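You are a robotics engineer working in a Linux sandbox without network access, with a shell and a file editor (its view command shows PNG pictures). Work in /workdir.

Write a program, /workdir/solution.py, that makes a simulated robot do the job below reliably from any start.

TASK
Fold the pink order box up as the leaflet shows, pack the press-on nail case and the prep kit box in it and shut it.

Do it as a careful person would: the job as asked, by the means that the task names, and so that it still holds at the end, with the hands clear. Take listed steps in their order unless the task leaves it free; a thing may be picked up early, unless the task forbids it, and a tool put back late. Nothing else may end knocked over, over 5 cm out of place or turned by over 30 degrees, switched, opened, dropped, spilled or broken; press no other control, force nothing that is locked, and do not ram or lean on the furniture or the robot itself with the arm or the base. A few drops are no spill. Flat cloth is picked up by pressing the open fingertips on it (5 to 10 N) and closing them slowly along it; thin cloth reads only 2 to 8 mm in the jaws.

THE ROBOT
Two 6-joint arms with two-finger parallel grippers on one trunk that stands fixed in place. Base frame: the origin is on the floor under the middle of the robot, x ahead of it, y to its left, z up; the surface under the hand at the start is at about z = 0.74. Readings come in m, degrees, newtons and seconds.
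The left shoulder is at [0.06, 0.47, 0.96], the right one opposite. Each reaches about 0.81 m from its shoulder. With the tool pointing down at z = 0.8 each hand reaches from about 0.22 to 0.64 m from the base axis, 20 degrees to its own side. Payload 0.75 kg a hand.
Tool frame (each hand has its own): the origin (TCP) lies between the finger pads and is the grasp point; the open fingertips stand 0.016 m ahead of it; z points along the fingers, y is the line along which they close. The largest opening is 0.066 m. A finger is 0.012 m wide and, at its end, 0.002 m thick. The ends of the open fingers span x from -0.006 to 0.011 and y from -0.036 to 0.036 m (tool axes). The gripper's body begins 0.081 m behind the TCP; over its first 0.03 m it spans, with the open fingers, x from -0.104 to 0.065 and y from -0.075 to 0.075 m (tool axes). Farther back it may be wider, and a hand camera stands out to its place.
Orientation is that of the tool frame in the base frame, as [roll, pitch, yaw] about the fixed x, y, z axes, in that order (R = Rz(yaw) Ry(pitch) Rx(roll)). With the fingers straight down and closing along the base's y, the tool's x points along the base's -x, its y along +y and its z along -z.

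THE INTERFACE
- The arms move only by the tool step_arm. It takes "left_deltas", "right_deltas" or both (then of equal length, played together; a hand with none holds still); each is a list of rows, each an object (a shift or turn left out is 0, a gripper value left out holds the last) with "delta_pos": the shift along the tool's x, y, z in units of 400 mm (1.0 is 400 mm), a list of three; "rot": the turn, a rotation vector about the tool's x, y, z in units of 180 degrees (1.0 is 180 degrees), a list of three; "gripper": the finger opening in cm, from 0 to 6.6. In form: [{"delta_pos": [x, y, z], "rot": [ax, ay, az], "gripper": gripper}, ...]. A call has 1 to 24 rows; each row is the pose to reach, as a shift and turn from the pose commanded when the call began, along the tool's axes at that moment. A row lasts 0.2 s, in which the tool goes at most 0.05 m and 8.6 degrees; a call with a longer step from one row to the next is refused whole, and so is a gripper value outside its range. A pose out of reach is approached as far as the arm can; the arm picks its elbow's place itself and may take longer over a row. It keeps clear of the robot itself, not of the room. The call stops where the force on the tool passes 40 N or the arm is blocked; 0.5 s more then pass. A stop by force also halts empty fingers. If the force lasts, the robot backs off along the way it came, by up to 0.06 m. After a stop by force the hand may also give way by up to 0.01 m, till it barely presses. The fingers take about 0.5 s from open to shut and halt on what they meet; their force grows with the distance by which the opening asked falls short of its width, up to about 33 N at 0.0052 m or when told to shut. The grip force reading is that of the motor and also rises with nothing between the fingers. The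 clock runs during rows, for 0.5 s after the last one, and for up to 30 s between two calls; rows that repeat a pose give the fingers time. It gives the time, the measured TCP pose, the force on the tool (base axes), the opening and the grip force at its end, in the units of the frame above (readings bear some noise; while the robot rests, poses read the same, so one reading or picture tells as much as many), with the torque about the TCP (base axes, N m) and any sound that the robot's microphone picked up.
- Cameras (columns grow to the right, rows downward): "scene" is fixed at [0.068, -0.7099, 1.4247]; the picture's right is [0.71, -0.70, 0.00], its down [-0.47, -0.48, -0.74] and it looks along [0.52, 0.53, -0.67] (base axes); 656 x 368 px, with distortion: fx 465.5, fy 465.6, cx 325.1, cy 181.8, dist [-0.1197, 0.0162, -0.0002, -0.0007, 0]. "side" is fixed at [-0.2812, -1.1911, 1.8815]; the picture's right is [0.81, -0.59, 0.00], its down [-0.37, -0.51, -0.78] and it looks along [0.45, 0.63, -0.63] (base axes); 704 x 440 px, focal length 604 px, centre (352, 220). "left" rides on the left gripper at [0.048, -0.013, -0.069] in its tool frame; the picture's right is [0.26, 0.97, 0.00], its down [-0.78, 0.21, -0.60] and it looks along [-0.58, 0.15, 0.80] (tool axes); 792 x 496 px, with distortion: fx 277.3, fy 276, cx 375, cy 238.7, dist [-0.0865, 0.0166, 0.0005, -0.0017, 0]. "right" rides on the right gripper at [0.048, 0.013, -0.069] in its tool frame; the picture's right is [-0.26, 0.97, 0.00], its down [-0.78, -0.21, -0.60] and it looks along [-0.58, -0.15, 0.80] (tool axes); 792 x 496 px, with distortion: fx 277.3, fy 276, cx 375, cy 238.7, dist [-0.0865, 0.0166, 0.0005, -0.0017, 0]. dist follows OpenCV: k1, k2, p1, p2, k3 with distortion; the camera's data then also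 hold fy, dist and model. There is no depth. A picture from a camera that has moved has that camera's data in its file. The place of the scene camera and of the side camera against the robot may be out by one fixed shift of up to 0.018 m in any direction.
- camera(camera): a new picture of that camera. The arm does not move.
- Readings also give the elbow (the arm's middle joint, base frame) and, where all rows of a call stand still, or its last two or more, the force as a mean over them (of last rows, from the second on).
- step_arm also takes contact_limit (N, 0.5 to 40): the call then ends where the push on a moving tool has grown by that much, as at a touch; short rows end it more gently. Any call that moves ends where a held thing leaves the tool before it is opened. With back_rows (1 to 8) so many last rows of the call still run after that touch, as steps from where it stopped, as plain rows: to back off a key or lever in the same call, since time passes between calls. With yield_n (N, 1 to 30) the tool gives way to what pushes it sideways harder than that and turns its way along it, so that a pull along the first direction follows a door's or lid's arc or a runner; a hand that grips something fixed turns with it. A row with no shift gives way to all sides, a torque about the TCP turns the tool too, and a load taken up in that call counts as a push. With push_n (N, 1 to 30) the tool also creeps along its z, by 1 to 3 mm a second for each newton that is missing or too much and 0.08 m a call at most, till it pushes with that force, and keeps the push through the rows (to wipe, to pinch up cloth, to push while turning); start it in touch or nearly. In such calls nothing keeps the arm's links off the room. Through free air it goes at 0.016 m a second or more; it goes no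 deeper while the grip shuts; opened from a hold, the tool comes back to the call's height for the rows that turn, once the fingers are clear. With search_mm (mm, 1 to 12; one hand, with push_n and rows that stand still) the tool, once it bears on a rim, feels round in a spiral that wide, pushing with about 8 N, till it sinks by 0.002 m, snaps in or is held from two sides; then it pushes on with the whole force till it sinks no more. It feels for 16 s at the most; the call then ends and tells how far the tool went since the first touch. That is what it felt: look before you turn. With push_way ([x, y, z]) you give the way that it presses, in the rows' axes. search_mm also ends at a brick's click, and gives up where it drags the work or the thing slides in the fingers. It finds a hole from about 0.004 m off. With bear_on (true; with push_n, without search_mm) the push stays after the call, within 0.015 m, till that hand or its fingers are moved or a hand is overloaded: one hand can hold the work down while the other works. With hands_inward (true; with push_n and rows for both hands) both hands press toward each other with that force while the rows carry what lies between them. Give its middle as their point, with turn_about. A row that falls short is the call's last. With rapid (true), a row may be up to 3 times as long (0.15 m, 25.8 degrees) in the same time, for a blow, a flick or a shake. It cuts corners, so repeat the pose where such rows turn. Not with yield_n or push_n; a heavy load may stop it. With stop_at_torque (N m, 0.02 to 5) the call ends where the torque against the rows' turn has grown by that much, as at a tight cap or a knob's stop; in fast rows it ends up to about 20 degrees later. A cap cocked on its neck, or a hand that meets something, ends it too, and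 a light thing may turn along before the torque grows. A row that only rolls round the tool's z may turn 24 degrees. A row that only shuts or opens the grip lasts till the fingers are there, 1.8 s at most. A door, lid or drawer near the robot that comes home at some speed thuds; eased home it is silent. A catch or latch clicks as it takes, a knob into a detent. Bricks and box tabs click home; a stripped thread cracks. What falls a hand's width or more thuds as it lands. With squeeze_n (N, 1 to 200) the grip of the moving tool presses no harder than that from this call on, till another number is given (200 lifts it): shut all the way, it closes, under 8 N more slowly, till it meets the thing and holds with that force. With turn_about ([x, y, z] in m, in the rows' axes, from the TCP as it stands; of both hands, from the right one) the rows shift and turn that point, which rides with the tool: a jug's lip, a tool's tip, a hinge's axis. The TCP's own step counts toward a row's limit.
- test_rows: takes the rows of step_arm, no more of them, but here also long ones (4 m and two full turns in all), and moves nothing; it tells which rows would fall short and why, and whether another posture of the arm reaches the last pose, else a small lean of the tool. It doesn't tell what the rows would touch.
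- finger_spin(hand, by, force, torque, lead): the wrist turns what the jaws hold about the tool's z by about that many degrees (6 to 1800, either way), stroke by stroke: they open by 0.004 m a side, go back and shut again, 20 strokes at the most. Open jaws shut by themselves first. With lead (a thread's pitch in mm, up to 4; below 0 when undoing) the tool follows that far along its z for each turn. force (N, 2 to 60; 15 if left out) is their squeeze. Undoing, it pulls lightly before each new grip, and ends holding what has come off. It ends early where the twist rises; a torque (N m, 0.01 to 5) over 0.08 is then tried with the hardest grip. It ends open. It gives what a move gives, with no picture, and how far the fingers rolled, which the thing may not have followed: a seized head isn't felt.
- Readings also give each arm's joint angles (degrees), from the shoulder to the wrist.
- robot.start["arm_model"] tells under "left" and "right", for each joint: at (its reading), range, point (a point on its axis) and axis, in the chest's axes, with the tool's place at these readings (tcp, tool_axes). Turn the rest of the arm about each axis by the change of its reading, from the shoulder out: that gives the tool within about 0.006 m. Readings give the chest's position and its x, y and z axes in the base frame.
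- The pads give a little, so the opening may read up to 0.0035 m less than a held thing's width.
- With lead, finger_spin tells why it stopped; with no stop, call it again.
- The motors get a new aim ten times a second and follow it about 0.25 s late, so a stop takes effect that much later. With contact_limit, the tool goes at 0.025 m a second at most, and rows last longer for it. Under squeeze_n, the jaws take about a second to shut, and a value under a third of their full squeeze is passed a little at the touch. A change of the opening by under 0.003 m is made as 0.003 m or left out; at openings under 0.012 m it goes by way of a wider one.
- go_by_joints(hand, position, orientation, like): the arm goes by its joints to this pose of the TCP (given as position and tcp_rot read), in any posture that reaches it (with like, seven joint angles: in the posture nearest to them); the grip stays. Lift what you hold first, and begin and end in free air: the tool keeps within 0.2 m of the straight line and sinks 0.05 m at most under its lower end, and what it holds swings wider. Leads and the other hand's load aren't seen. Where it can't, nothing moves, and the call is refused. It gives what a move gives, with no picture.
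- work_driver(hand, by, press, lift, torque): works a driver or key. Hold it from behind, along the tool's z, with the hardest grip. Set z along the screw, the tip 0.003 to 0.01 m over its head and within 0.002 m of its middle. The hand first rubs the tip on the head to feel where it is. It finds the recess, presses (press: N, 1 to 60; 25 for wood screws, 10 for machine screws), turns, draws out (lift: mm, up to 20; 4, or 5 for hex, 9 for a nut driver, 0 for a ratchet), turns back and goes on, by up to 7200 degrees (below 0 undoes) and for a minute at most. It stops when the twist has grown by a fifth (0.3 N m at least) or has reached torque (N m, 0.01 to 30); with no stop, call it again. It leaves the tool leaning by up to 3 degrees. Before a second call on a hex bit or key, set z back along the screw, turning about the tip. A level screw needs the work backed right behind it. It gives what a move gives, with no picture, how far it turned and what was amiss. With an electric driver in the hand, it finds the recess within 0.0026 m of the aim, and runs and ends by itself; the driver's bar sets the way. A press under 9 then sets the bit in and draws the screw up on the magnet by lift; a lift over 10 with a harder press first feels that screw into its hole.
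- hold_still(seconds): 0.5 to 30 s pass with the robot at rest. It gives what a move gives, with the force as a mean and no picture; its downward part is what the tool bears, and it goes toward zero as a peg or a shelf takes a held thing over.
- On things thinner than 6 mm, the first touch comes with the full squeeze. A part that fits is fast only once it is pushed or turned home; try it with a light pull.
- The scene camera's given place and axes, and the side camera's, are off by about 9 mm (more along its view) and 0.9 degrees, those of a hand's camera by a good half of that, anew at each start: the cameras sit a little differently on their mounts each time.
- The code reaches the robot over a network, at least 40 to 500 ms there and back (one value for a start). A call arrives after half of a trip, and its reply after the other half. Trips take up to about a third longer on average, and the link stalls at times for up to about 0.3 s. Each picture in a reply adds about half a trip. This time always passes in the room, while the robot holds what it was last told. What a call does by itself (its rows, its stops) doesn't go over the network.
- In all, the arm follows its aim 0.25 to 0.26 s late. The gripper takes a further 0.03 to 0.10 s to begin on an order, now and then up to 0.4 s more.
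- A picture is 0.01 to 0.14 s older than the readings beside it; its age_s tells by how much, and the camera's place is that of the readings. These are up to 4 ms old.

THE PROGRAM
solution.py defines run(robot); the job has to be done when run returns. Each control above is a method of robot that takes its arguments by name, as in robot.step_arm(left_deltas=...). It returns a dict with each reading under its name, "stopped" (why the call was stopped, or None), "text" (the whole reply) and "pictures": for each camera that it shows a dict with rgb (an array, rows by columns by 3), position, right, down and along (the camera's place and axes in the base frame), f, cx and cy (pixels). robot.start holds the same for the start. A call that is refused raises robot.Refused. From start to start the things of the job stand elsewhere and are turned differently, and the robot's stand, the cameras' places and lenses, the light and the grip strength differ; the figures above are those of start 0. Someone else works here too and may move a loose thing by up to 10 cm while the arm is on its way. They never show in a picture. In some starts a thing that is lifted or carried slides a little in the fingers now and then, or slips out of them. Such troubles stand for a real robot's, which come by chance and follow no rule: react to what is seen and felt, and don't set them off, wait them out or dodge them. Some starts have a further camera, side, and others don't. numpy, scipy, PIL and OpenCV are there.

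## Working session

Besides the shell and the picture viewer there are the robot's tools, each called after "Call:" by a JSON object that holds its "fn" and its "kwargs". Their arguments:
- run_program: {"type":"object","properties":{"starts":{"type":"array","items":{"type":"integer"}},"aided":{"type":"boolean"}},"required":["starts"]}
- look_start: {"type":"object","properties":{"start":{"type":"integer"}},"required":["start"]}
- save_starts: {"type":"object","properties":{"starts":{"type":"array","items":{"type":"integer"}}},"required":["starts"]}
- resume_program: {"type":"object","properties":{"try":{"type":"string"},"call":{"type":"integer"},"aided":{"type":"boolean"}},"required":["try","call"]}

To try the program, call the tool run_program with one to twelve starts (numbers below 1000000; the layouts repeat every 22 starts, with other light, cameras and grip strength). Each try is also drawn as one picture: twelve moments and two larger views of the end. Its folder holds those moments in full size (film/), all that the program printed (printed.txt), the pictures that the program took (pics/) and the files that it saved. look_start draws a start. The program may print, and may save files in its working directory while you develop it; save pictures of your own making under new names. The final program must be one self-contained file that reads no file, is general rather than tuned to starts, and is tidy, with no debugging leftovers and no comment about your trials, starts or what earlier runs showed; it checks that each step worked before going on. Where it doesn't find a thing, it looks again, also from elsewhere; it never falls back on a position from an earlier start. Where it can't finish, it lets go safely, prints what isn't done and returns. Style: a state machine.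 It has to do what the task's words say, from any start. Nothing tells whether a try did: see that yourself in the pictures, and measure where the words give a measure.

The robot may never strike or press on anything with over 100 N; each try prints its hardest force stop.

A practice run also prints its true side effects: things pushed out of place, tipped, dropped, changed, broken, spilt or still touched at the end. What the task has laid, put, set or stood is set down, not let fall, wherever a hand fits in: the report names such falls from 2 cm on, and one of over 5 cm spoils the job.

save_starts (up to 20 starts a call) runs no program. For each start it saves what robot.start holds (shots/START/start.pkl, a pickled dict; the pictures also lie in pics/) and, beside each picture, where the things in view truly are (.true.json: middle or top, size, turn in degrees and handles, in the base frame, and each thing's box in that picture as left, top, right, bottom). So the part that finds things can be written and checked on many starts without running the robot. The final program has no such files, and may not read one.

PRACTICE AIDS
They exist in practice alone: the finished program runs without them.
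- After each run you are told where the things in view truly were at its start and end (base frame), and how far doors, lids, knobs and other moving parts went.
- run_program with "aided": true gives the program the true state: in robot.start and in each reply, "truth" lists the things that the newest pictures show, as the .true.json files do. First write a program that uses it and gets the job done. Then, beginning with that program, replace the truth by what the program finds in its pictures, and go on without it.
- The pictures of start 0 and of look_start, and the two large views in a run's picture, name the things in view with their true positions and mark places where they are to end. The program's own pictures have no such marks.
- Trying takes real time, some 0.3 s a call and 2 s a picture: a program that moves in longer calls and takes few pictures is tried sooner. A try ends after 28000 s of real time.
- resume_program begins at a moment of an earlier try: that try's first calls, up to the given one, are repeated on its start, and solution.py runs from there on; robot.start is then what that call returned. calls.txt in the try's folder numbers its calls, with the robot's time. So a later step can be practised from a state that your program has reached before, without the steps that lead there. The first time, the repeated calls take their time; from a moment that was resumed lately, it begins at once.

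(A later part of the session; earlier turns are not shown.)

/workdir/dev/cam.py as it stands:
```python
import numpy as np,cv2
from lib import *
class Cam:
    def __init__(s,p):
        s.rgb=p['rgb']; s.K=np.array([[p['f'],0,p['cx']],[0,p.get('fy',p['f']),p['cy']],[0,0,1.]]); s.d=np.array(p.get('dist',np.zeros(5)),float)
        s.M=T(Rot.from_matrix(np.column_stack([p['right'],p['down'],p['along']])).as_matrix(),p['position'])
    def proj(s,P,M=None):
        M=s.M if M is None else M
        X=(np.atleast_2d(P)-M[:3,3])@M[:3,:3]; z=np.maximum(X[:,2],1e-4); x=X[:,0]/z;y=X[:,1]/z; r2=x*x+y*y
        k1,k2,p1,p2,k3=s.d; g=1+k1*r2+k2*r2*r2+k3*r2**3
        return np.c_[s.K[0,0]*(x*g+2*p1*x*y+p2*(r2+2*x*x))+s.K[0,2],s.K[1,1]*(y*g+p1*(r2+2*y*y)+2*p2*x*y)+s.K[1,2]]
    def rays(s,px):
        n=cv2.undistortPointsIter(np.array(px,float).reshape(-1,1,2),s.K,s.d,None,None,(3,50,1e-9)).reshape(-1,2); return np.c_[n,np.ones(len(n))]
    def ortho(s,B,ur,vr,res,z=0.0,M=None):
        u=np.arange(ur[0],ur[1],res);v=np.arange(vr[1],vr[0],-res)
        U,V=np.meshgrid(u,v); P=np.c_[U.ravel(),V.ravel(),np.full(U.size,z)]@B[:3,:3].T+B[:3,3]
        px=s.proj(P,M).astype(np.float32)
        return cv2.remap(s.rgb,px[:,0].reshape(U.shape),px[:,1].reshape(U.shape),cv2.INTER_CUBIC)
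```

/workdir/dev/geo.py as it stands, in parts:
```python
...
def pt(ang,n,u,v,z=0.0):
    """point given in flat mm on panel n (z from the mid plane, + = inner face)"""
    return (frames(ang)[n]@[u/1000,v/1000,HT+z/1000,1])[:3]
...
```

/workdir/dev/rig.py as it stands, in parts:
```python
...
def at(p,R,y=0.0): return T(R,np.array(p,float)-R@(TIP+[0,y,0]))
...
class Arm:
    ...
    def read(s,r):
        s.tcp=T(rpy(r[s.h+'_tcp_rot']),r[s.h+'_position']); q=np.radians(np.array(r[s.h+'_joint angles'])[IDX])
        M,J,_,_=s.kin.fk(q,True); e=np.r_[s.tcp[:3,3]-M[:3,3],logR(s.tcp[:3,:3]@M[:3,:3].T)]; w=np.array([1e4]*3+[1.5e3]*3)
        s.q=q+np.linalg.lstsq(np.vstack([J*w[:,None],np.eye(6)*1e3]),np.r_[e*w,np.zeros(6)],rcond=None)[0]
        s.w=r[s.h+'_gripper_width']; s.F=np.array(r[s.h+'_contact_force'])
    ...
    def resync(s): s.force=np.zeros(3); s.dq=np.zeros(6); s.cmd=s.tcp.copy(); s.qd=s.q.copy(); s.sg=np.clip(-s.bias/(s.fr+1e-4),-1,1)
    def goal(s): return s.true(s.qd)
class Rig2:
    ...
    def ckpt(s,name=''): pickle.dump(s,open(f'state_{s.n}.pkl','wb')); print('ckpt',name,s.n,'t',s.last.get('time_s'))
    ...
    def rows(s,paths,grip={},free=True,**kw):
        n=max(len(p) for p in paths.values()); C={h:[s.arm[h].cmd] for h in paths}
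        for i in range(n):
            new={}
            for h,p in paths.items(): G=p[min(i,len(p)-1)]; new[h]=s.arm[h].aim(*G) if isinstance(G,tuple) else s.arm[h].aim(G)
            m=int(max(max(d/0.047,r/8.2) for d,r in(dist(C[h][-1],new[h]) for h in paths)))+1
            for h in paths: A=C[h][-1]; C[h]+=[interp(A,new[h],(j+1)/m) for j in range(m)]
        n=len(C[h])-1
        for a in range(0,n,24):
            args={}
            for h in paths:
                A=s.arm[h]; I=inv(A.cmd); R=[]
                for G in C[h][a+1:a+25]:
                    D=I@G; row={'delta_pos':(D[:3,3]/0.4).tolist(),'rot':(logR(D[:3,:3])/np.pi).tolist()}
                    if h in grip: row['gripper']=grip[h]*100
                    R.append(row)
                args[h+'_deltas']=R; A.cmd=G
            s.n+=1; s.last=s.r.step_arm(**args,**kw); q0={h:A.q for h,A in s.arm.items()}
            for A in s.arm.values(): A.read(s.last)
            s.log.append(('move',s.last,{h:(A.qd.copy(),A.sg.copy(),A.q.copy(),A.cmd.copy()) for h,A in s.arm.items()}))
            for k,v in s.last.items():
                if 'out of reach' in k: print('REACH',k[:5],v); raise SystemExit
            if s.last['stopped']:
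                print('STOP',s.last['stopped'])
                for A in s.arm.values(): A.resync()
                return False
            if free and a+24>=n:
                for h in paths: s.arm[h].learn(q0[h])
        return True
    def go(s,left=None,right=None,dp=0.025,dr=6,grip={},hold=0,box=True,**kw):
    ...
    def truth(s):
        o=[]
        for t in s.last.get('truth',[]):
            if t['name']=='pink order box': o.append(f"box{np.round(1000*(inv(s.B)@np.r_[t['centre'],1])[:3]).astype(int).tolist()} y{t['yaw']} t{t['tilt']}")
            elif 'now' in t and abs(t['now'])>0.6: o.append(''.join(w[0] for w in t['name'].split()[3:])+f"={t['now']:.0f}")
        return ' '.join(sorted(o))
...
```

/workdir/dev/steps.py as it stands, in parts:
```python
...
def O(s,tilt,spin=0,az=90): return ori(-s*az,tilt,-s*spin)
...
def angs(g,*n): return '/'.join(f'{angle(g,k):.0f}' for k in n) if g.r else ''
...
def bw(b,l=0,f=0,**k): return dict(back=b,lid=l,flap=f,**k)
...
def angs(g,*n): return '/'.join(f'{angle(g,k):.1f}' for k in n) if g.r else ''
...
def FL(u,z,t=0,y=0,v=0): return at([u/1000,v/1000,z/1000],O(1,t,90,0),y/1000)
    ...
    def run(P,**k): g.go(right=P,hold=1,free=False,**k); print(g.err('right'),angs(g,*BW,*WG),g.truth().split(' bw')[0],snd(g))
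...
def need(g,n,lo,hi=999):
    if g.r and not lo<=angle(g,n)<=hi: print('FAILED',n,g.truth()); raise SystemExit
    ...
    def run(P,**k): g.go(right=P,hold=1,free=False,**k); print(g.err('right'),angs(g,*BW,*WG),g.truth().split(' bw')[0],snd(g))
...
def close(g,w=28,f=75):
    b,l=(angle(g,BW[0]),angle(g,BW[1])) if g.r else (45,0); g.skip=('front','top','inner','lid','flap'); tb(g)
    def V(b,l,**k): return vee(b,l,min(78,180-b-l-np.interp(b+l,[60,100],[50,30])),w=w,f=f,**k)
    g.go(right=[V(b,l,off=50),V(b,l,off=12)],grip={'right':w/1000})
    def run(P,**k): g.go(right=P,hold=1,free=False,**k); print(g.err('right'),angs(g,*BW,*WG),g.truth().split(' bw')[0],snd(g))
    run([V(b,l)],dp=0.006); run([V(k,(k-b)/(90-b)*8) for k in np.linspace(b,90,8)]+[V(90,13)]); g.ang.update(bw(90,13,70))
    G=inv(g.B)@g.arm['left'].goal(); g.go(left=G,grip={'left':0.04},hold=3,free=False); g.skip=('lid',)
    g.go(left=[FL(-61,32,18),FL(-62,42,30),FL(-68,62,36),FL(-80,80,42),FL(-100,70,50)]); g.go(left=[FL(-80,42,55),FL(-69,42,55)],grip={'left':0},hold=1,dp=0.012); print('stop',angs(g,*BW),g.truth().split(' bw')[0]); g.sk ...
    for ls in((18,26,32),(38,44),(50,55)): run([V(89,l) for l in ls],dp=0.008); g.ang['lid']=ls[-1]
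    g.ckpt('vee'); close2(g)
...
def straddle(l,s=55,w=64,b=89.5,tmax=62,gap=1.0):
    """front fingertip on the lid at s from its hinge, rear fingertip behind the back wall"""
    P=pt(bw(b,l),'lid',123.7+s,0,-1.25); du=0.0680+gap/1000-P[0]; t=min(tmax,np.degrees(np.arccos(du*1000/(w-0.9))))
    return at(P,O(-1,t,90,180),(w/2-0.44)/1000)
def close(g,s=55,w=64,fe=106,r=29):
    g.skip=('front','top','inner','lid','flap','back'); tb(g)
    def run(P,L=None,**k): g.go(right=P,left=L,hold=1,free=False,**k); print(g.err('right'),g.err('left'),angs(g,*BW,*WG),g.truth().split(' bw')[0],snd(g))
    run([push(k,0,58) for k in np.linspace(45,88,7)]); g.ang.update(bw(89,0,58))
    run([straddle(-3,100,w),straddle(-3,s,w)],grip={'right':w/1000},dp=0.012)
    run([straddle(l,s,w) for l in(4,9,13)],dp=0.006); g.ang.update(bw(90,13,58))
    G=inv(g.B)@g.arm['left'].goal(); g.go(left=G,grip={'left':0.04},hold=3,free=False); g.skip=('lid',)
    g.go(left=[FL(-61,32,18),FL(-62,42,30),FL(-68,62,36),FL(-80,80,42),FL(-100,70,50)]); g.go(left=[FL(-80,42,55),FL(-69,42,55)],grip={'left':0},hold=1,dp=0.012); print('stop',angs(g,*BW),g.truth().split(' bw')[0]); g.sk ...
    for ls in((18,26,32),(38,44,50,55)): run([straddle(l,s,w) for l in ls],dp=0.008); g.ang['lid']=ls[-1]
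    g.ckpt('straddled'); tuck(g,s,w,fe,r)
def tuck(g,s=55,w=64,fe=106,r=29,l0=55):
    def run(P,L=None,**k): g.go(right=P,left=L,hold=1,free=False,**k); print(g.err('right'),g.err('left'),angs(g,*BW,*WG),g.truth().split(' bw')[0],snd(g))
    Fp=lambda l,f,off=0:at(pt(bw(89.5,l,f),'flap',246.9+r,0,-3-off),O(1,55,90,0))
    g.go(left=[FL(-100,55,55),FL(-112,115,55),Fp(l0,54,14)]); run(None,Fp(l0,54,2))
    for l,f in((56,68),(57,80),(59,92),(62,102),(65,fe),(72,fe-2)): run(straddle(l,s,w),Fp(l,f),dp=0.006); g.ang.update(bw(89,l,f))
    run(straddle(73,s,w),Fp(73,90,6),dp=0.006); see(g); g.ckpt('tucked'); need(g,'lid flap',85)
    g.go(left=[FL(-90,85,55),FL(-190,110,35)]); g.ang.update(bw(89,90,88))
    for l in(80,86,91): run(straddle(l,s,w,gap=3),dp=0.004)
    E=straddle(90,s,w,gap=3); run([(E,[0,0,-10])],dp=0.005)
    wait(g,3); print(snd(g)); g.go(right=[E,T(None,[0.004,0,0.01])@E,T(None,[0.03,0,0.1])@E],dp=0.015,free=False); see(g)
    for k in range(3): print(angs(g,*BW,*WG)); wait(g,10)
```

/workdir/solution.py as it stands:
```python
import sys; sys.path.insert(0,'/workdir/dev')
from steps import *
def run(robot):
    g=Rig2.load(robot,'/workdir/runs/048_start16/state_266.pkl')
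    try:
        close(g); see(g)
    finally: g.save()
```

Call:
{"fn": "resume_program", "kwargs": {"try": "runs/048_start16", "call": 266, "aided": true}}

```text
start 16: the program ran to its end; ended at 836 s after 19 calls; force stops 5, the hardest at 60 N; side effects: order box lid is still touched; order box flap is still touched; picture: runs/051_start16/film.png
truly, at the start (base frame, m): pink order box middle [0.321, -0.055, 0.741], turned -88.0 degrees; press-on nail case middle [0.287, 0.24, 0.754], turned -87.0 degrees; pink order box inside top [0.323, -0.055, 0.743], turned -88.0 degrees; prep kit box middle [0.361, 0.24, 0.754], turned -95.0 degrees; pink order box back wall middle [0.416, -0.052, 0.741], turned to -0.0 degrees (shut 90.0, open 0.0); pink order box right side middle [0.325, -0.17, 0.741], turned to -0.0 degrees (shut 90.0, open 0.0); pink order box right back ear middle [0.417, -0.167, 0.741], turned to 0.0 degrees (shut 90.0, open 0.0); pink order box front wall middle [0.226, -0.058, 0.741], turned to -0.0 degrees (shut 90.0, open 0.0); pink order box right front ear middle [0.232, -0.173, 0.741], turned to -0.0 degrees (shut 90.0, open 0.0); pink order box left side middle [0.317, 0.06, 0.741], turned to -0.0 degrees (shut 90.0, open 0.0); pink order box wall top middle [0.194, -0.059, 0.741], turned to -0.0 degrees (shut 90.0, open 0.0); pink order box left back ear middle [0.41, 0.063, 0.741], turned to 0.0 degrees (shut 90.0, open 0.0); pink order box lid middle [0.506, -0.049, 0.741], turned to -0.0 degrees (shut 90.0, open 0.0); pink order box inner wall middle [0.162, -0.06, 0.741], turned to -0.0 degrees (shut 90.0, open 0.0); pink order box left front ear middle [0.225, 0.057, 0.741], turned to -0.0 degrees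 (shut 90.0, open 0.0); pink order box right lid wing middle [0.512, -0.152, 0.741], turned to 0.0 degrees (shut 90.0, open 0.0)
truly, at the end (base frame, m): pink order box middle [0.34, -0.064, 0.741], turned -178.0 degrees; press-on nail case middle [0.341, -0.032, 0.751], turned -178.0 degrees; pink order box inside top [0.34, -0.066, 0.743], turned -178.0 degrees; prep kit box middle [0.342, -0.079, 0.751], turned -178.0 degrees; pink order box wall top middle [0.338, 0.0, 0.799], turned to 80.5 degrees (shut 90.0, open 0.0); pink order box lid middle [0.343, -0.145, 0.787], turned to 132.9 degrees (shut 90.0, open 0.0); pink order box inner wall middle [0.338, -0.004, 0.771], turned to 98.8 degrees (shut 90.0, open 0.0); pink order box front wall middle [0.338, 0.003, 0.77], turned to 89.6 degrees (shut 90.0, open 0.0); pink order box lid flap middle [0.34, -0.08, 0.828], turned to 56.1 degrees (shut 90.0, open 0.0); pink order box right lid wing middle [0.279, -0.138, 0.782], turned to 152.8 degrees (shut 90.0, open 0.0); pink order box left lid wing middle [0.405, -0.134, 0.782], turned to 152.8 degrees (shut 90.0, open 0.0); pink order box right back ear middle [0.282, -0.116, 0.769], turned to 115.3 degrees (shut 90.0, open 0.0); pink order box back wall middle [0.343, -0.159, 0.741], turned to -0.0 degrees (shut 90.0, open 0.0); pink order box left back ear middle [0.401, -0.113, 0.769], turned to 115.3 degrees (shut 90.0, open 0.0); pink order box right side middle [0.254, -0.067, 0.77], turned to 91.3 degrees (shut 90.0, open 0.0); pink order box left side middle [0.426, -0.061, 0.77], turned to 91.3 degrees (shut 90.0, open 0.0)
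truly, parts that move: pink order box back wall turns from 90 (shut) to 0 (open) degrees: -0 at the start, -0 to 84.6 on the way, -0 at the end; pink order box right side turns from 90 (shut) to 0 (open) degrees: -0 at the start, -0 to 91.3 on the way, 91.3 at the end; pink order box right back ear turns from 90 (shut) to 0 (open) degrees: 0 at the start, 0 to 115.3 on the way, 115.3 at the end; pink order box front wall turns from 90 (shut) to 0 (open) degrees: -0 at the start, -0 to 90.4 on the way, 89.6 at the end; pink order box right front ear turns from 90 (shut) to 0 (open) degrees: -0 at the start, -0 to -0 on the way, -0 at the end; pink order box left side turns from 90 (shut) to 0 (open) degrees: -0 at the start, -0 to 91.4 on the way, 91.3 at the end; pink order box wall top turns from 90 (shut) to 0 (open) degrees: -0 at the start, -0 to 80.5 on the way, 80.5 at the end; pink order box left back ear turns from 90 (shut) to 0 (open) degrees: 0 at the start, 0 to 115.3 on the way, 115.3 at the end
[1.2 2.  1.4] [-2.2 -0.8 -1.5] 85/5/54/92/94 box[0, 1, 2] y180.0 t0 
STOP stopped in row 8 (right hand): the force on the tool passed its limit at 43 N (the readings are from after the stop); the commanded pose is now the measured one
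[0. 0. 0.] [0. 0. 0.] 37/76/59/92/95 box[-1, 2, 1] y-180.0 t0 
STOP stopped in row 7 (right hand): the force on the tool passed its limit at 40 N (the readings are from after the stop); the commanded pose is now the measured one
[0. 0. 0.] [0. 0. 0.] 37/75/59/92/95 box[-4, 5, 1] y-179.0 t0 
stop 38/75/56 box[-2, 6, 1] y-179.0 t0
STOP stopped in row 5 (right hand): the force on the tool passed its limit at 60 N (the readings are from after the stop); the commanded pose is now the measured one
[0. 0. 0.] [0. 0. 0.] 38/75/56/93/95 box[-4, 7, 1] y-179.0 t0 
STOP stopped in row 6 (right hand): the force on the tool passed its limit at 54 N (the readings are from after the stop); the commanded pose is now the measured one
[0. 0. 0.] [0. 0. 0.] 39/75/61/97/97 box[-8, 11, 1] y-178.0 t0 
ckpt straddled 274 t 818.2
[-0.1 -0.   0.1] [1.3 0.3 0.3] 39/75/60/97/97 box[-8, 11, 1] y-178.0 t0 
STOP stopped in row 9 (right hand): the force on the tool passed its limit at 55 N (the readings are from after the stop); the commanded pose is now the measured one
[0. 0. 0.] [0. 0. 0.] 33/85/56/111/112 box[-34, 12, 1] y-178.0 t0 
[-2.6  4.4 11.1] [ 0.5  0.6 -0.2] 1/126/56/141/141 box[-34, 12, 1] y-178.0 t0 fw=90 iw=99 l=126 lbe=115 lf=56 llw=141 ls=91 rbe=115 rlw=141 rs=91 wt=80 
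[-3.2  4.1 10.6] [ 0.7  1.4 -0.4] -0/127/56/143/143 box[-34, 12, 1] y-178.0 t0 fw=90 iw=99 l=127 lbe=115 lf=56 llw=143 ls=91 rbe=115 rlw=143 rs=91 wt=80 
[-2.6  4.5 12.2] [ 0.4  1.4 -0.1] -0/128/56/144/144 box[-34, 12, 1] y-178.0 t0 fw=90 iw=99 l=128 lbe=115 lf=56 llw=144 ls=91 rbe=115 rlw=144 rs=91 wt=80 
[-3.3  5.  13.3] [ 0.9  1.6 -0.1] -0/129/56/146/146 box[-34, 12, 1] y-178.0 t0 fw=90 iw=99 l=129 lbe=115 lf=56 llw=146 ls=91 rbe=115 rlw=146 rs=91 wt=80 
[-5.8  5.7 14.8] [ 0.7 -0.7 -0.2] -0/132/56/152/152 box[-34, 12, 1] y-178.0 t0 fw=90 iw=99 l=132 lbe=115 lf=56 llw=152 ls=91 rbe=115 rlw=152 rs=91 wt=80 
[-5.9  6.3 15.3] [ 0.2 -0.   0.4] -0/133/56/153/153 box[-34, 12, 1] y-178.0 t0 fw=90 iw=99 l=133 lbe=115 lf=56 llw=153 ls=91 rbe=115 rlw=153 rs=91 wt=80 
ckpt tucked 285 t 835.1
FAILED lid flap box[-34, 12, 1] y-178.0 t0 fw=90 iw=99 l=133 lbe=115 lf=56 llw=153 ls=91 rbe=115 rlw=153 rs=91 wt=80
```

```bash
cd /workdir; python3 - <<'EOF'
s=open('dev/steps.py').read()
old="    run([straddle(-3,100,w),straddle(-3,s,w)],grip={'right':w/1000},dp=0.012)\n"
new="""    U=lambda s,w:at(pt(bw(89.5,0),'lid',123.7+s,0,-1.25),O(-1,62,90,180),(w/2-0.44)/1000 if w else -0.001)
    run([U(100,0),U(s,0)],dp=0.01); need(g,'back wall',80)
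    for k in(20,42,w): run(U(s,k),grip={'right':k/1000})
    need(g,'back wall',80)
"""
assert old in s
open('dev/steps.py','w').write(s.replace(old,new))
r=open('dev/rig.py').read()
r=r.replace("""                for A in s.arm.values(): A.resync()
                return False""","""                for A in s.arm.values(): A.resync()
                if 'limit' in s.last['stopped'] and 'contact_limit' not in kw: raise SystemExit
                return False""")
open('dev/rig.py','w').write(r)
EOF
python3 dev/dry.py
```

```text
run6/close517 lf+:front=1 lf-:front=0
```

Call:
{"fn": "resume_program", "kwargs": {"try": "runs/048_start16", "call": 266, "aided": true}}

```text
start 16: the program ran to its end; ended at 836 s after 22 calls; force stops 0; side effects: order box flap is still touched; picture: runs/052_start16/film.png
truly, at the start (base frame, m): pink order box middle [0.321, -0.055, 0.741], turned -88.0 degrees; press-on nail case middle [0.287, 0.24, 0.754], turned -87.0 degrees; pink order box inside top [0.323, -0.055, 0.743], turned -88.0 degrees; prep kit box middle [0.361, 0.24, 0.754], turned -95.0 degrees; pink order box back wall middle [0.416, -0.052, 0.741], turned to -0.0 degrees (shut 90.0, open 0.0); pink order box right side middle [0.325, -0.17, 0.741], turned to -0.0 degrees (shut 90.0, open 0.0); pink order box right back ear middle [0.417, -0.167, 0.741], turned to 0.0 degrees (shut 90.0, open 0.0); pink order box front wall middle [0.226, -0.058, 0.741], turned to -0.0 degrees (shut 90.0, open 0.0); pink order box right front ear middle [0.232, -0.173, 0.741], turned to -0.0 degrees (shut 90.0, open 0.0); pink order box left side middle [0.317, 0.06, 0.741], turned to -0.0 degrees (shut 90.0, open 0.0); pink order box wall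 top middle [0.194, -0.059, 0.741], turned to -0.0 degrees (shut 90.0, open 0.0); pink order box left back ear middle [0.41, 0.063, 0.741], turned to 0.0 degrees (shut 90.0, open 0.0); pink order box lid middle [0.506, -0.049, 0.741], turned to -0.0 degrees (shut 90.0, open 0.0); pink order box inner wall middle [0.162, -0.06, 0.741], turned to -0.0 degrees (shut 90.0, open 0.0); pink order box left front ear middle [0.225, 0.057, 0.741], turned to -0.0 degrees (shut 90.0, open 0.0); pink order box right lid wing middle [0.512, -0.152, 0.741], turned to 0.0 degrees (shut 90.0, open 0.0)
truly, at the end (base frame, m): pink order box middle [0.335, -0.01, 0.741], turned 179.0 degrees; press-on nail case middle [0.336, 0.012, 0.751], turned 180.0 degrees; pink order box inside top [0.335, -0.012, 0.743], turned 179.0 degrees; prep kit box middle [0.338, -0.052, 0.751], turned 179.0 degrees; pink order box lid middle [0.334, -0.112, 0.854], turned to 16.0 degrees (shut 90.0, open 0.0); pink order box back wall middle [0.334, -0.089, 0.767], turned to 64.4 degrees (shut 90.0, open 0.0); pink order box wall top middle [0.336, 0.053, 0.799], turned to 88.3 degrees (shut 90.0, open 0.0); pink order box inner wall middle [0.336, 0.049, 0.771], turned to 91.0 degrees (shut 90.0, open 0.0); pink order box front wall middle [0.336, 0.056, 0.77], turned to 89.5 degrees (shut 90.0, open 0.0); pink order box right back ear middle [0.277, -0.074, 0.77], turned to 87.9 degrees (shut 90.0, open 0.0); pink order box left back ear middle [0.392, -0.075, 0.77], turned to 87.9 degrees (shut 90.0, open 0.0); pink order box right side middle [0.248, -0.009, 0.77], turned to 89.5 degrees (shut 90.0, open 0.0); pink order box left side middle [0.422, -0.011, 0.77], turned to 89.5 degrees (shut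 90.0, open 0.0); pink order box right lid wing middle [0.254, -0.091, 0.86], turned to 94.2 degrees (shut 90.0, open 0.0); pink order box left lid wing middle [0.415, -0.093, 0.86], turned to 91.7 degrees (shut 90.0, open 0.0); pink order box lid flap middle [0.334, -0.105, 0.931], turned to 54.4 degrees (shut 90.0, open 0.0)
truly, parts that move: pink order box back wall turns from 90 (shut) to 0 (open) degrees: -0 at the start, -0 to 90.5 on the way, 64.4 at the end; pink order box right side turns from 90 (shut) to 0 (open) degrees: -0 at the start, -0 to 89.5 on the way, 89.5 at the end; pink order box right back ear turns from 90 (shut) to 0 (open) degrees: 0 at the start, 0 to 90.1 on the way, 87.9 at the end; pink order box front wall turns from 90 (shut) to 0 (open) degrees: -0 at the start, -0 to 90.5 on the way, 89.5 at the end; pink order box right front ear turns from 90 (shut) to 0 (open) degrees: -0 at the start, -0 to -0 on the way, -0 at the end; pink order box left side turns from 90 (shut) to 0 (open) degrees: -0 at the start, -0 to 89.5 on the way, 89.5 at the end; pink order box wall top turns from 90 (shut) to 0 (open) degrees: -0 at the start, -0 to 88.3 on the way, 88.3 at the end; pink order box left back ear turns from 90 (shut) to 0 (open) degrees: 0 at the start, 0 to 90.1 on the way, 87.9 at the end
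[1.  2.4 2.6] [-2.2 -0.8 -1.5] 85/5/54/92/94 box[0, 1, 2] y180.0 t0 
[-0.5 -2.  -0.2] [-2.2 -0.8 -1.5] 89/5/54/92/94 box[0, 1, 2] y180.0 t0 
[-0.9 -0.1  1.3] [-2.2 -0.8 -1.5] 88/6/54/92/94 box[0, 1, 2] y180.0 t0 
[-1.  -0.1  2.2] [-2.2 -0.7 -1.5] 88/6/54/92/94 box[0, 1, 2] y180.0 t0 
[-0.9 -0.7  1.2] [-2.2 -0.7 -1.5] 88/6/54/92/94 box[0, 1, 2] y180.0 t0 
[0.9 2.8 1.1] [-2.2 -0.7 -1.5] 90/12/54/92/94 box[0, 1, 2] y180.0 t0 
stop 82/4/54 box[-26, 8, 1] y-179.0 t0
[0.2 2.9 0.8] [ 3.1  4.8 16. ] 90/5/54/92/94 box[-26, 8, 1] y-179.0 t0 
[1.5 4.4 1. ] [ 3.1  4.8 16. ] 90/30/54/92/94 box[-26, 8, 1] y-179.0 t0 
ckpt straddled 277 t 820.7
[0.6 3.7 1.2] [-0.2  0.  -1.9] 66/14/54/92/94 box[-78, 7, 2] y180.0 t0 
[ 0.7  2.9 -0.4] [ 0.  -0.8 -2. ] 66/13/54/92/94 box[-79, 7, 1] y180.0 t0 
[ 0.9  2.5 -0.8] [-0.2 -0.2 -2.2] 66/13/54/92/94 box[-80, 7, 1] y180.0 t0 
[ 0.5  1.9 -1. ] [ 0.3 -0.6 -1.8] 65/13/54/92/94 box[-82, 7, 1] y180.0 t0 
[ 0.9  1.3 -0.8] [-0.4 -1.1 -1.4] 65/13/54/92/94 box[-83, 7, 1] y179.0 t0 
[ 0.2  1.4 -0.1] [ 0.3 -1.7 -1.2] 64/13/54/92/94 box[-86, 7, 1] y180.0 t0 
[0.3 2.1 2.6] [ 0.2 -1.3 -0.6] 65/14/54/92/94 box[-88, 7, 1] y179.0 t0 
[-0.3  3.   3.1] [0.9 0.1 4.2] 64/16/54/92/94 box[-88, 7, 1] y179.0 t0 
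ckpt tucked 288 t 835.0
FAILED lid flap box[-88, 7, 1] y179.0 t0 bw=64 fw=90 iw=91 l=16 lbe=88 lf=54 llw=92 ls=90 rbe=88 rlw=94 rs=90 wt=88
```

```bash
cd /workdir; python3 - <<'EOF'
s=open('dev/steps.py').read()
i=s.rindex("    G=inv(g.B)@g.arm['left'].goal(); g.go(left=G,grip={'left':0.04},hold=3,free=False); g.skip=('lid',)")
j=s.index("    for ls in((18,26,32),(38,44,50,55)): run([straddle")
new="""    g.ckpt('l13'); g.go(left=FL(-68,30,0,12),grip={'left':0.024},hold=2,free=False); print('open',angs(g,*BW),g.truth().split(' bw')[0]); g.skip=('lid','front')
    g.go(left=[FL(-68,34,15,12),FL(-68,42,40,12),FL(-68,43,62,12)],free=False,hold=1); print('stop',angs(g,*BW),g.truth().split(' bw')[0]); g.skip=('lid','front','back')
"""
s=s[:i]+new+s[j:]
s=s.replace("g.go(left=[FL(-100,55,55),FL(-112,115,55),Fp(l0,54,14)]); run(None,Fp(l0,54,2))","need(g,'box lid',45); g.go(left=[FL(-105,55,60,12),FL(-125,75,55)]); print('left',angs(g,*BW),g.truth().split(' bw')[0]); need(g,'box lid',40); g.go(left=[FL(-112,115,55),Fp(l0,54,14)],grip={'left':0}); run(None,Fp(l0,54,2))")
open('dev/steps.py','w').write(s)
EOF
python3 dev/dry.py
```

```text
run6/close517 lf+:top=4 lf-:top=4 lf-:inner=4
run6/close518/run509 lf-:top=4
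run6/close519/tuck524/run521 lf+:flap=-1 lf-:flap=-1
```

Call:
{"fn": "resume_program", "kwargs": {"try": "runs/048_start16", "call": 266, "aided": true}}

```text
start 16: the program ran to its end; ended at 885 s after 36 calls; force stops 0; side effects: none; picture: runs/053_start16/film.png
truly, at the start (base frame, m): pink order box middle [0.321, -0.055, 0.741], turned -88.0 degrees; press-on nail case middle [0.287, 0.24, 0.754], turned -87.0 degrees; pink order box inside top [0.323, -0.055, 0.743], turned -88.0 degrees; prep kit box middle [0.361, 0.24, 0.754], turned -95.0 degrees; pink order box back wall middle [0.416, -0.052, 0.741], turned to -0.0 degrees (shut 90.0, open 0.0); pink order box right side middle [0.325, -0.17, 0.741], turned to -0.0 degrees (shut 90.0, open 0.0); pink order box right back ear middle [0.417, -0.167, 0.741], turned to 0.0 degrees (shut 90.0, open 0.0); pink order box front wall middle [0.226, -0.058, 0.741], turned to -0.0 degrees (shut 90.0, open 0.0); pink order box right front ear middle [0.232, -0.173, 0.741], turned to -0.0 degrees (shut 90.0, open 0.0); pink order box left side middle [0.317, 0.06, 0.741], turned to -0.0 degrees (shut 90.0, open 0.0); pink order box wall top middle [0.194, -0.059, 0.741], turned to -0.0 degrees (shut 90.0, open 0.0); pink order box left back ear middle [0.41, 0.063, 0.741], turned to 0.0 degrees (shut 90.0, open 0.0); pink order box lid middle [0.506, -0.049, 0.741], turned to -0.0 degrees (shut 90.0, open 0.0); pink order box inner wall middle [0.162, -0.06, 0.741], turned to -0.0 degrees (shut 90.0, open 0.0); pink order box left front ear middle [0.225, 0.057, 0.741], turned to -0.0 degrees (shut 90.0, open 0.0); pink order box right lid wing middle [0.512, -0.152, 0.741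], turned to 0.0 degrees (shut 90.0, open 0.0)
truly, at the end (base frame, m): pink order box middle [0.328, -0.095, 0.741], turned -180.0 degrees; press-on nail case middle [0.33, -0.063, 0.751], turned -180.0 degrees; pink order box inside top [0.328, -0.096, 0.743], turned -180.0 degrees; prep kit box middle [0.332, -0.129, 0.751], turned -179.0 degrees; pink order box lid middle [0.328, -0.102, 0.803], turned to 88.5 degrees (shut 90.0, open 0.0); pink order box back wall middle [0.329, -0.162, 0.77], turned to 87.5 degrees (shut 90.0, open 0.0); pink order box left back ear middle [0.386, -0.158, 0.77], turned to 89.4 degrees (shut 90.0, open 0.0); pink order box wall top middle [0.328, -0.031, 0.799], turned to 80.1 degrees (shut 90.0, open 0.0); pink order box right back ear middle [0.271, -0.158, 0.77], turned to 89.4 degrees (shut 90.0, open 0.0); pink order box front wall middle [0.328, -0.028, 0.77], turned to 89.6 degrees (shut 90.0, open 0.0); pink order box lid flap middle [0.328, -0.04, 0.783], turned to 90.7 degrees (shut 90.0, open 0.0); pink order box inner wall middle [0.328, -0.035, 0.772], turned to 99.0 degrees (shut 90.0, open 0.0); pink order box left lid wing middle [0.41, -0.097, 0.782], turned to 91.2 degrees (shut 90.0, open 0.0); pink order box right lid wing middle [0.248, -0.098, 0.782], turned to 93.4 degrees (shut 90.0, open 0.0); pink order box left side middle [0.415, -0.094, 0.77], turned to 89.5 degrees (shut 90.0, open 0.0); pink order box right side middle [0.242, -0.095, 0.77], turned to 89.5 degrees (shut 90.0, open 0.0)
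truly, parts that move: pink order box back wall turns from 90 (shut) to 0 (open) degrees: -0 at the start, -0 to 90.5 on the way, 87.5 at the end; pink order box right side turns from 90 (shut) to 0 (open) degrees: -0 at the start, -0 to 89.5 on the way, 89.5 at the end; pink order box right back ear turns from 90 (shut) to 0 (open) degrees: 0 at the start, 0 to 90.1 on the way, 89.4 at the end; pink order box front wall turns from 90 (shut) to 0 (open) degrees: -0 at the start, -0 to 90.4 on the way, 89.6 at the end; pink order box right front ear turns from 90 (shut) to 0 (open) degrees: -0 at the start, -0 to -0 on the way, -0 at the end; pink order box left side turns from 90 (shut) to 0 (open) degrees: -0 at the start, -0 to 89.5 on the way, 89.5 at the end; pink order box wall top turns from 90 (shut) to 0 (open) degrees: -0 at the start, -0 to 80.5 on the way, 80.1 at the end; pink order box left back ear turns from 90 (shut) to 0 (open) degrees: 0 at the start, 0 to 90.1 on the way, 89.4 at the end
[1.  2.4 2.6] [-2.2 -0.8 -1.5] 85/5/54/92/94 box[0, 1, 2] y180.0 t0 
[-0.7 -2.  -0.2] [-2.2 -0.8 -1.5] 89/5/54/92/94 box[0, 1, 2] y180.0 t0 
[-0.6  0.2  1. ] [-2.1 -0.7 -1.5] 88/6/54/92/94 box[0, 1, 2] y180.0 t0 
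[-0.8 -0.1  1.4] [-2.1 -0.7 -1.5] 88/6/54/92/94 box[0, 1, 2] y180.0 t0 
[-0.8 -0.3  0.9] [-2.1 -0.7 -1.5] 88/6/54/92/94 box[0, 1, 2] y180.0 t0 
[0.9 2.6 1.2] [-2.2 -0.7 -1.5] 90/12/54/92/94 box[0, 1, 2] y180.0 t0 
ckpt l13 272 t 810.4
open 90/7/54 box[2, 1, 7] y180.0 t5
stop 90/6/54 box[5, -1, 10] y180.0 t8
[2.  4.6 3. ] [-3.6 -0.  -4.5] 90/26/54/92/94 box[5, 1, 19] y-179.0 t15 
[ 0.9  3.9 -0.4] [-3.9  0.3 -4.8] 90/57/54/92/94 box[0, 0, 5] y-180.0 t3 
ckpt straddled 276 t 819.0
left 90/51/54 box[-7, 0, 1] y-179.0 t0
[-0.3  3.4  0.4] [0.2 1.3 1.7] 90/51/66/92/94 box[-7, 0, 1] y-179.0 t0 
[ 0.5  2.7 -0.3] [0.6 1.2 1.8] 88/56/78/92/94 box[-7, 0, 1] y-179.0 t0 
[ 0.8  2.9 -0.5] [0.4 1.7 1.3] 86/61/84/92/94 box[-6, 0, 1] y-179.0 t0 
[0.1 2.6 0.4] [0.1 2.2 1.6] 84/65/89/92/94 box[-5, 0, 1] y-179.0 t0 
[1.3 3.1 0.4] [-1.2  3.1  1. ] 85/68/97/92/94 box[-3, 1, 1] y-180.0 t0 
[1.5 2.9 0.6] [-0.7  3.8  1.3] 85/70/102/91/94 box[-3, 1, 1] y-180.0 t0 
[1.3 2.9 2.6] [-1.5 -0.5 -0.2] 86/74/100/91/94 box[-2, 1, 1] y-180.0 t0 
[0.5 3.2 2.3] [ 0.4 -1.7  0.9] 86/75/96/91/94 box[-3, 1, 1] y-180.0 t0 
ckpt tucked 288 t 834.5
[-0.9  3.2  3.6] [ 0.9 -0.8  2.2] 87/80/95/91/94 box[-4, 1, 1] y-180.0 t0 
[-1.4  3.   4.2] [ 0.9 -0.8  2.2] 87/85/93/91/94 box[-4, 1, 1] y-180.0 t0 
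[-2.7  3.5  5.2] [ 0.9 -0.8  2.2] 88/88/92/91/93 box[-4, 1, 1] y-180.0 t0 
[-0.9  3.2  4. ] [ 0.9 -0.8  2.2] 88/89/91/91/93 box[-4, 1, 1] y-180.0 t0 

88/88/91/91/93
88/88/91/91/93
88/88/91/91/93
```

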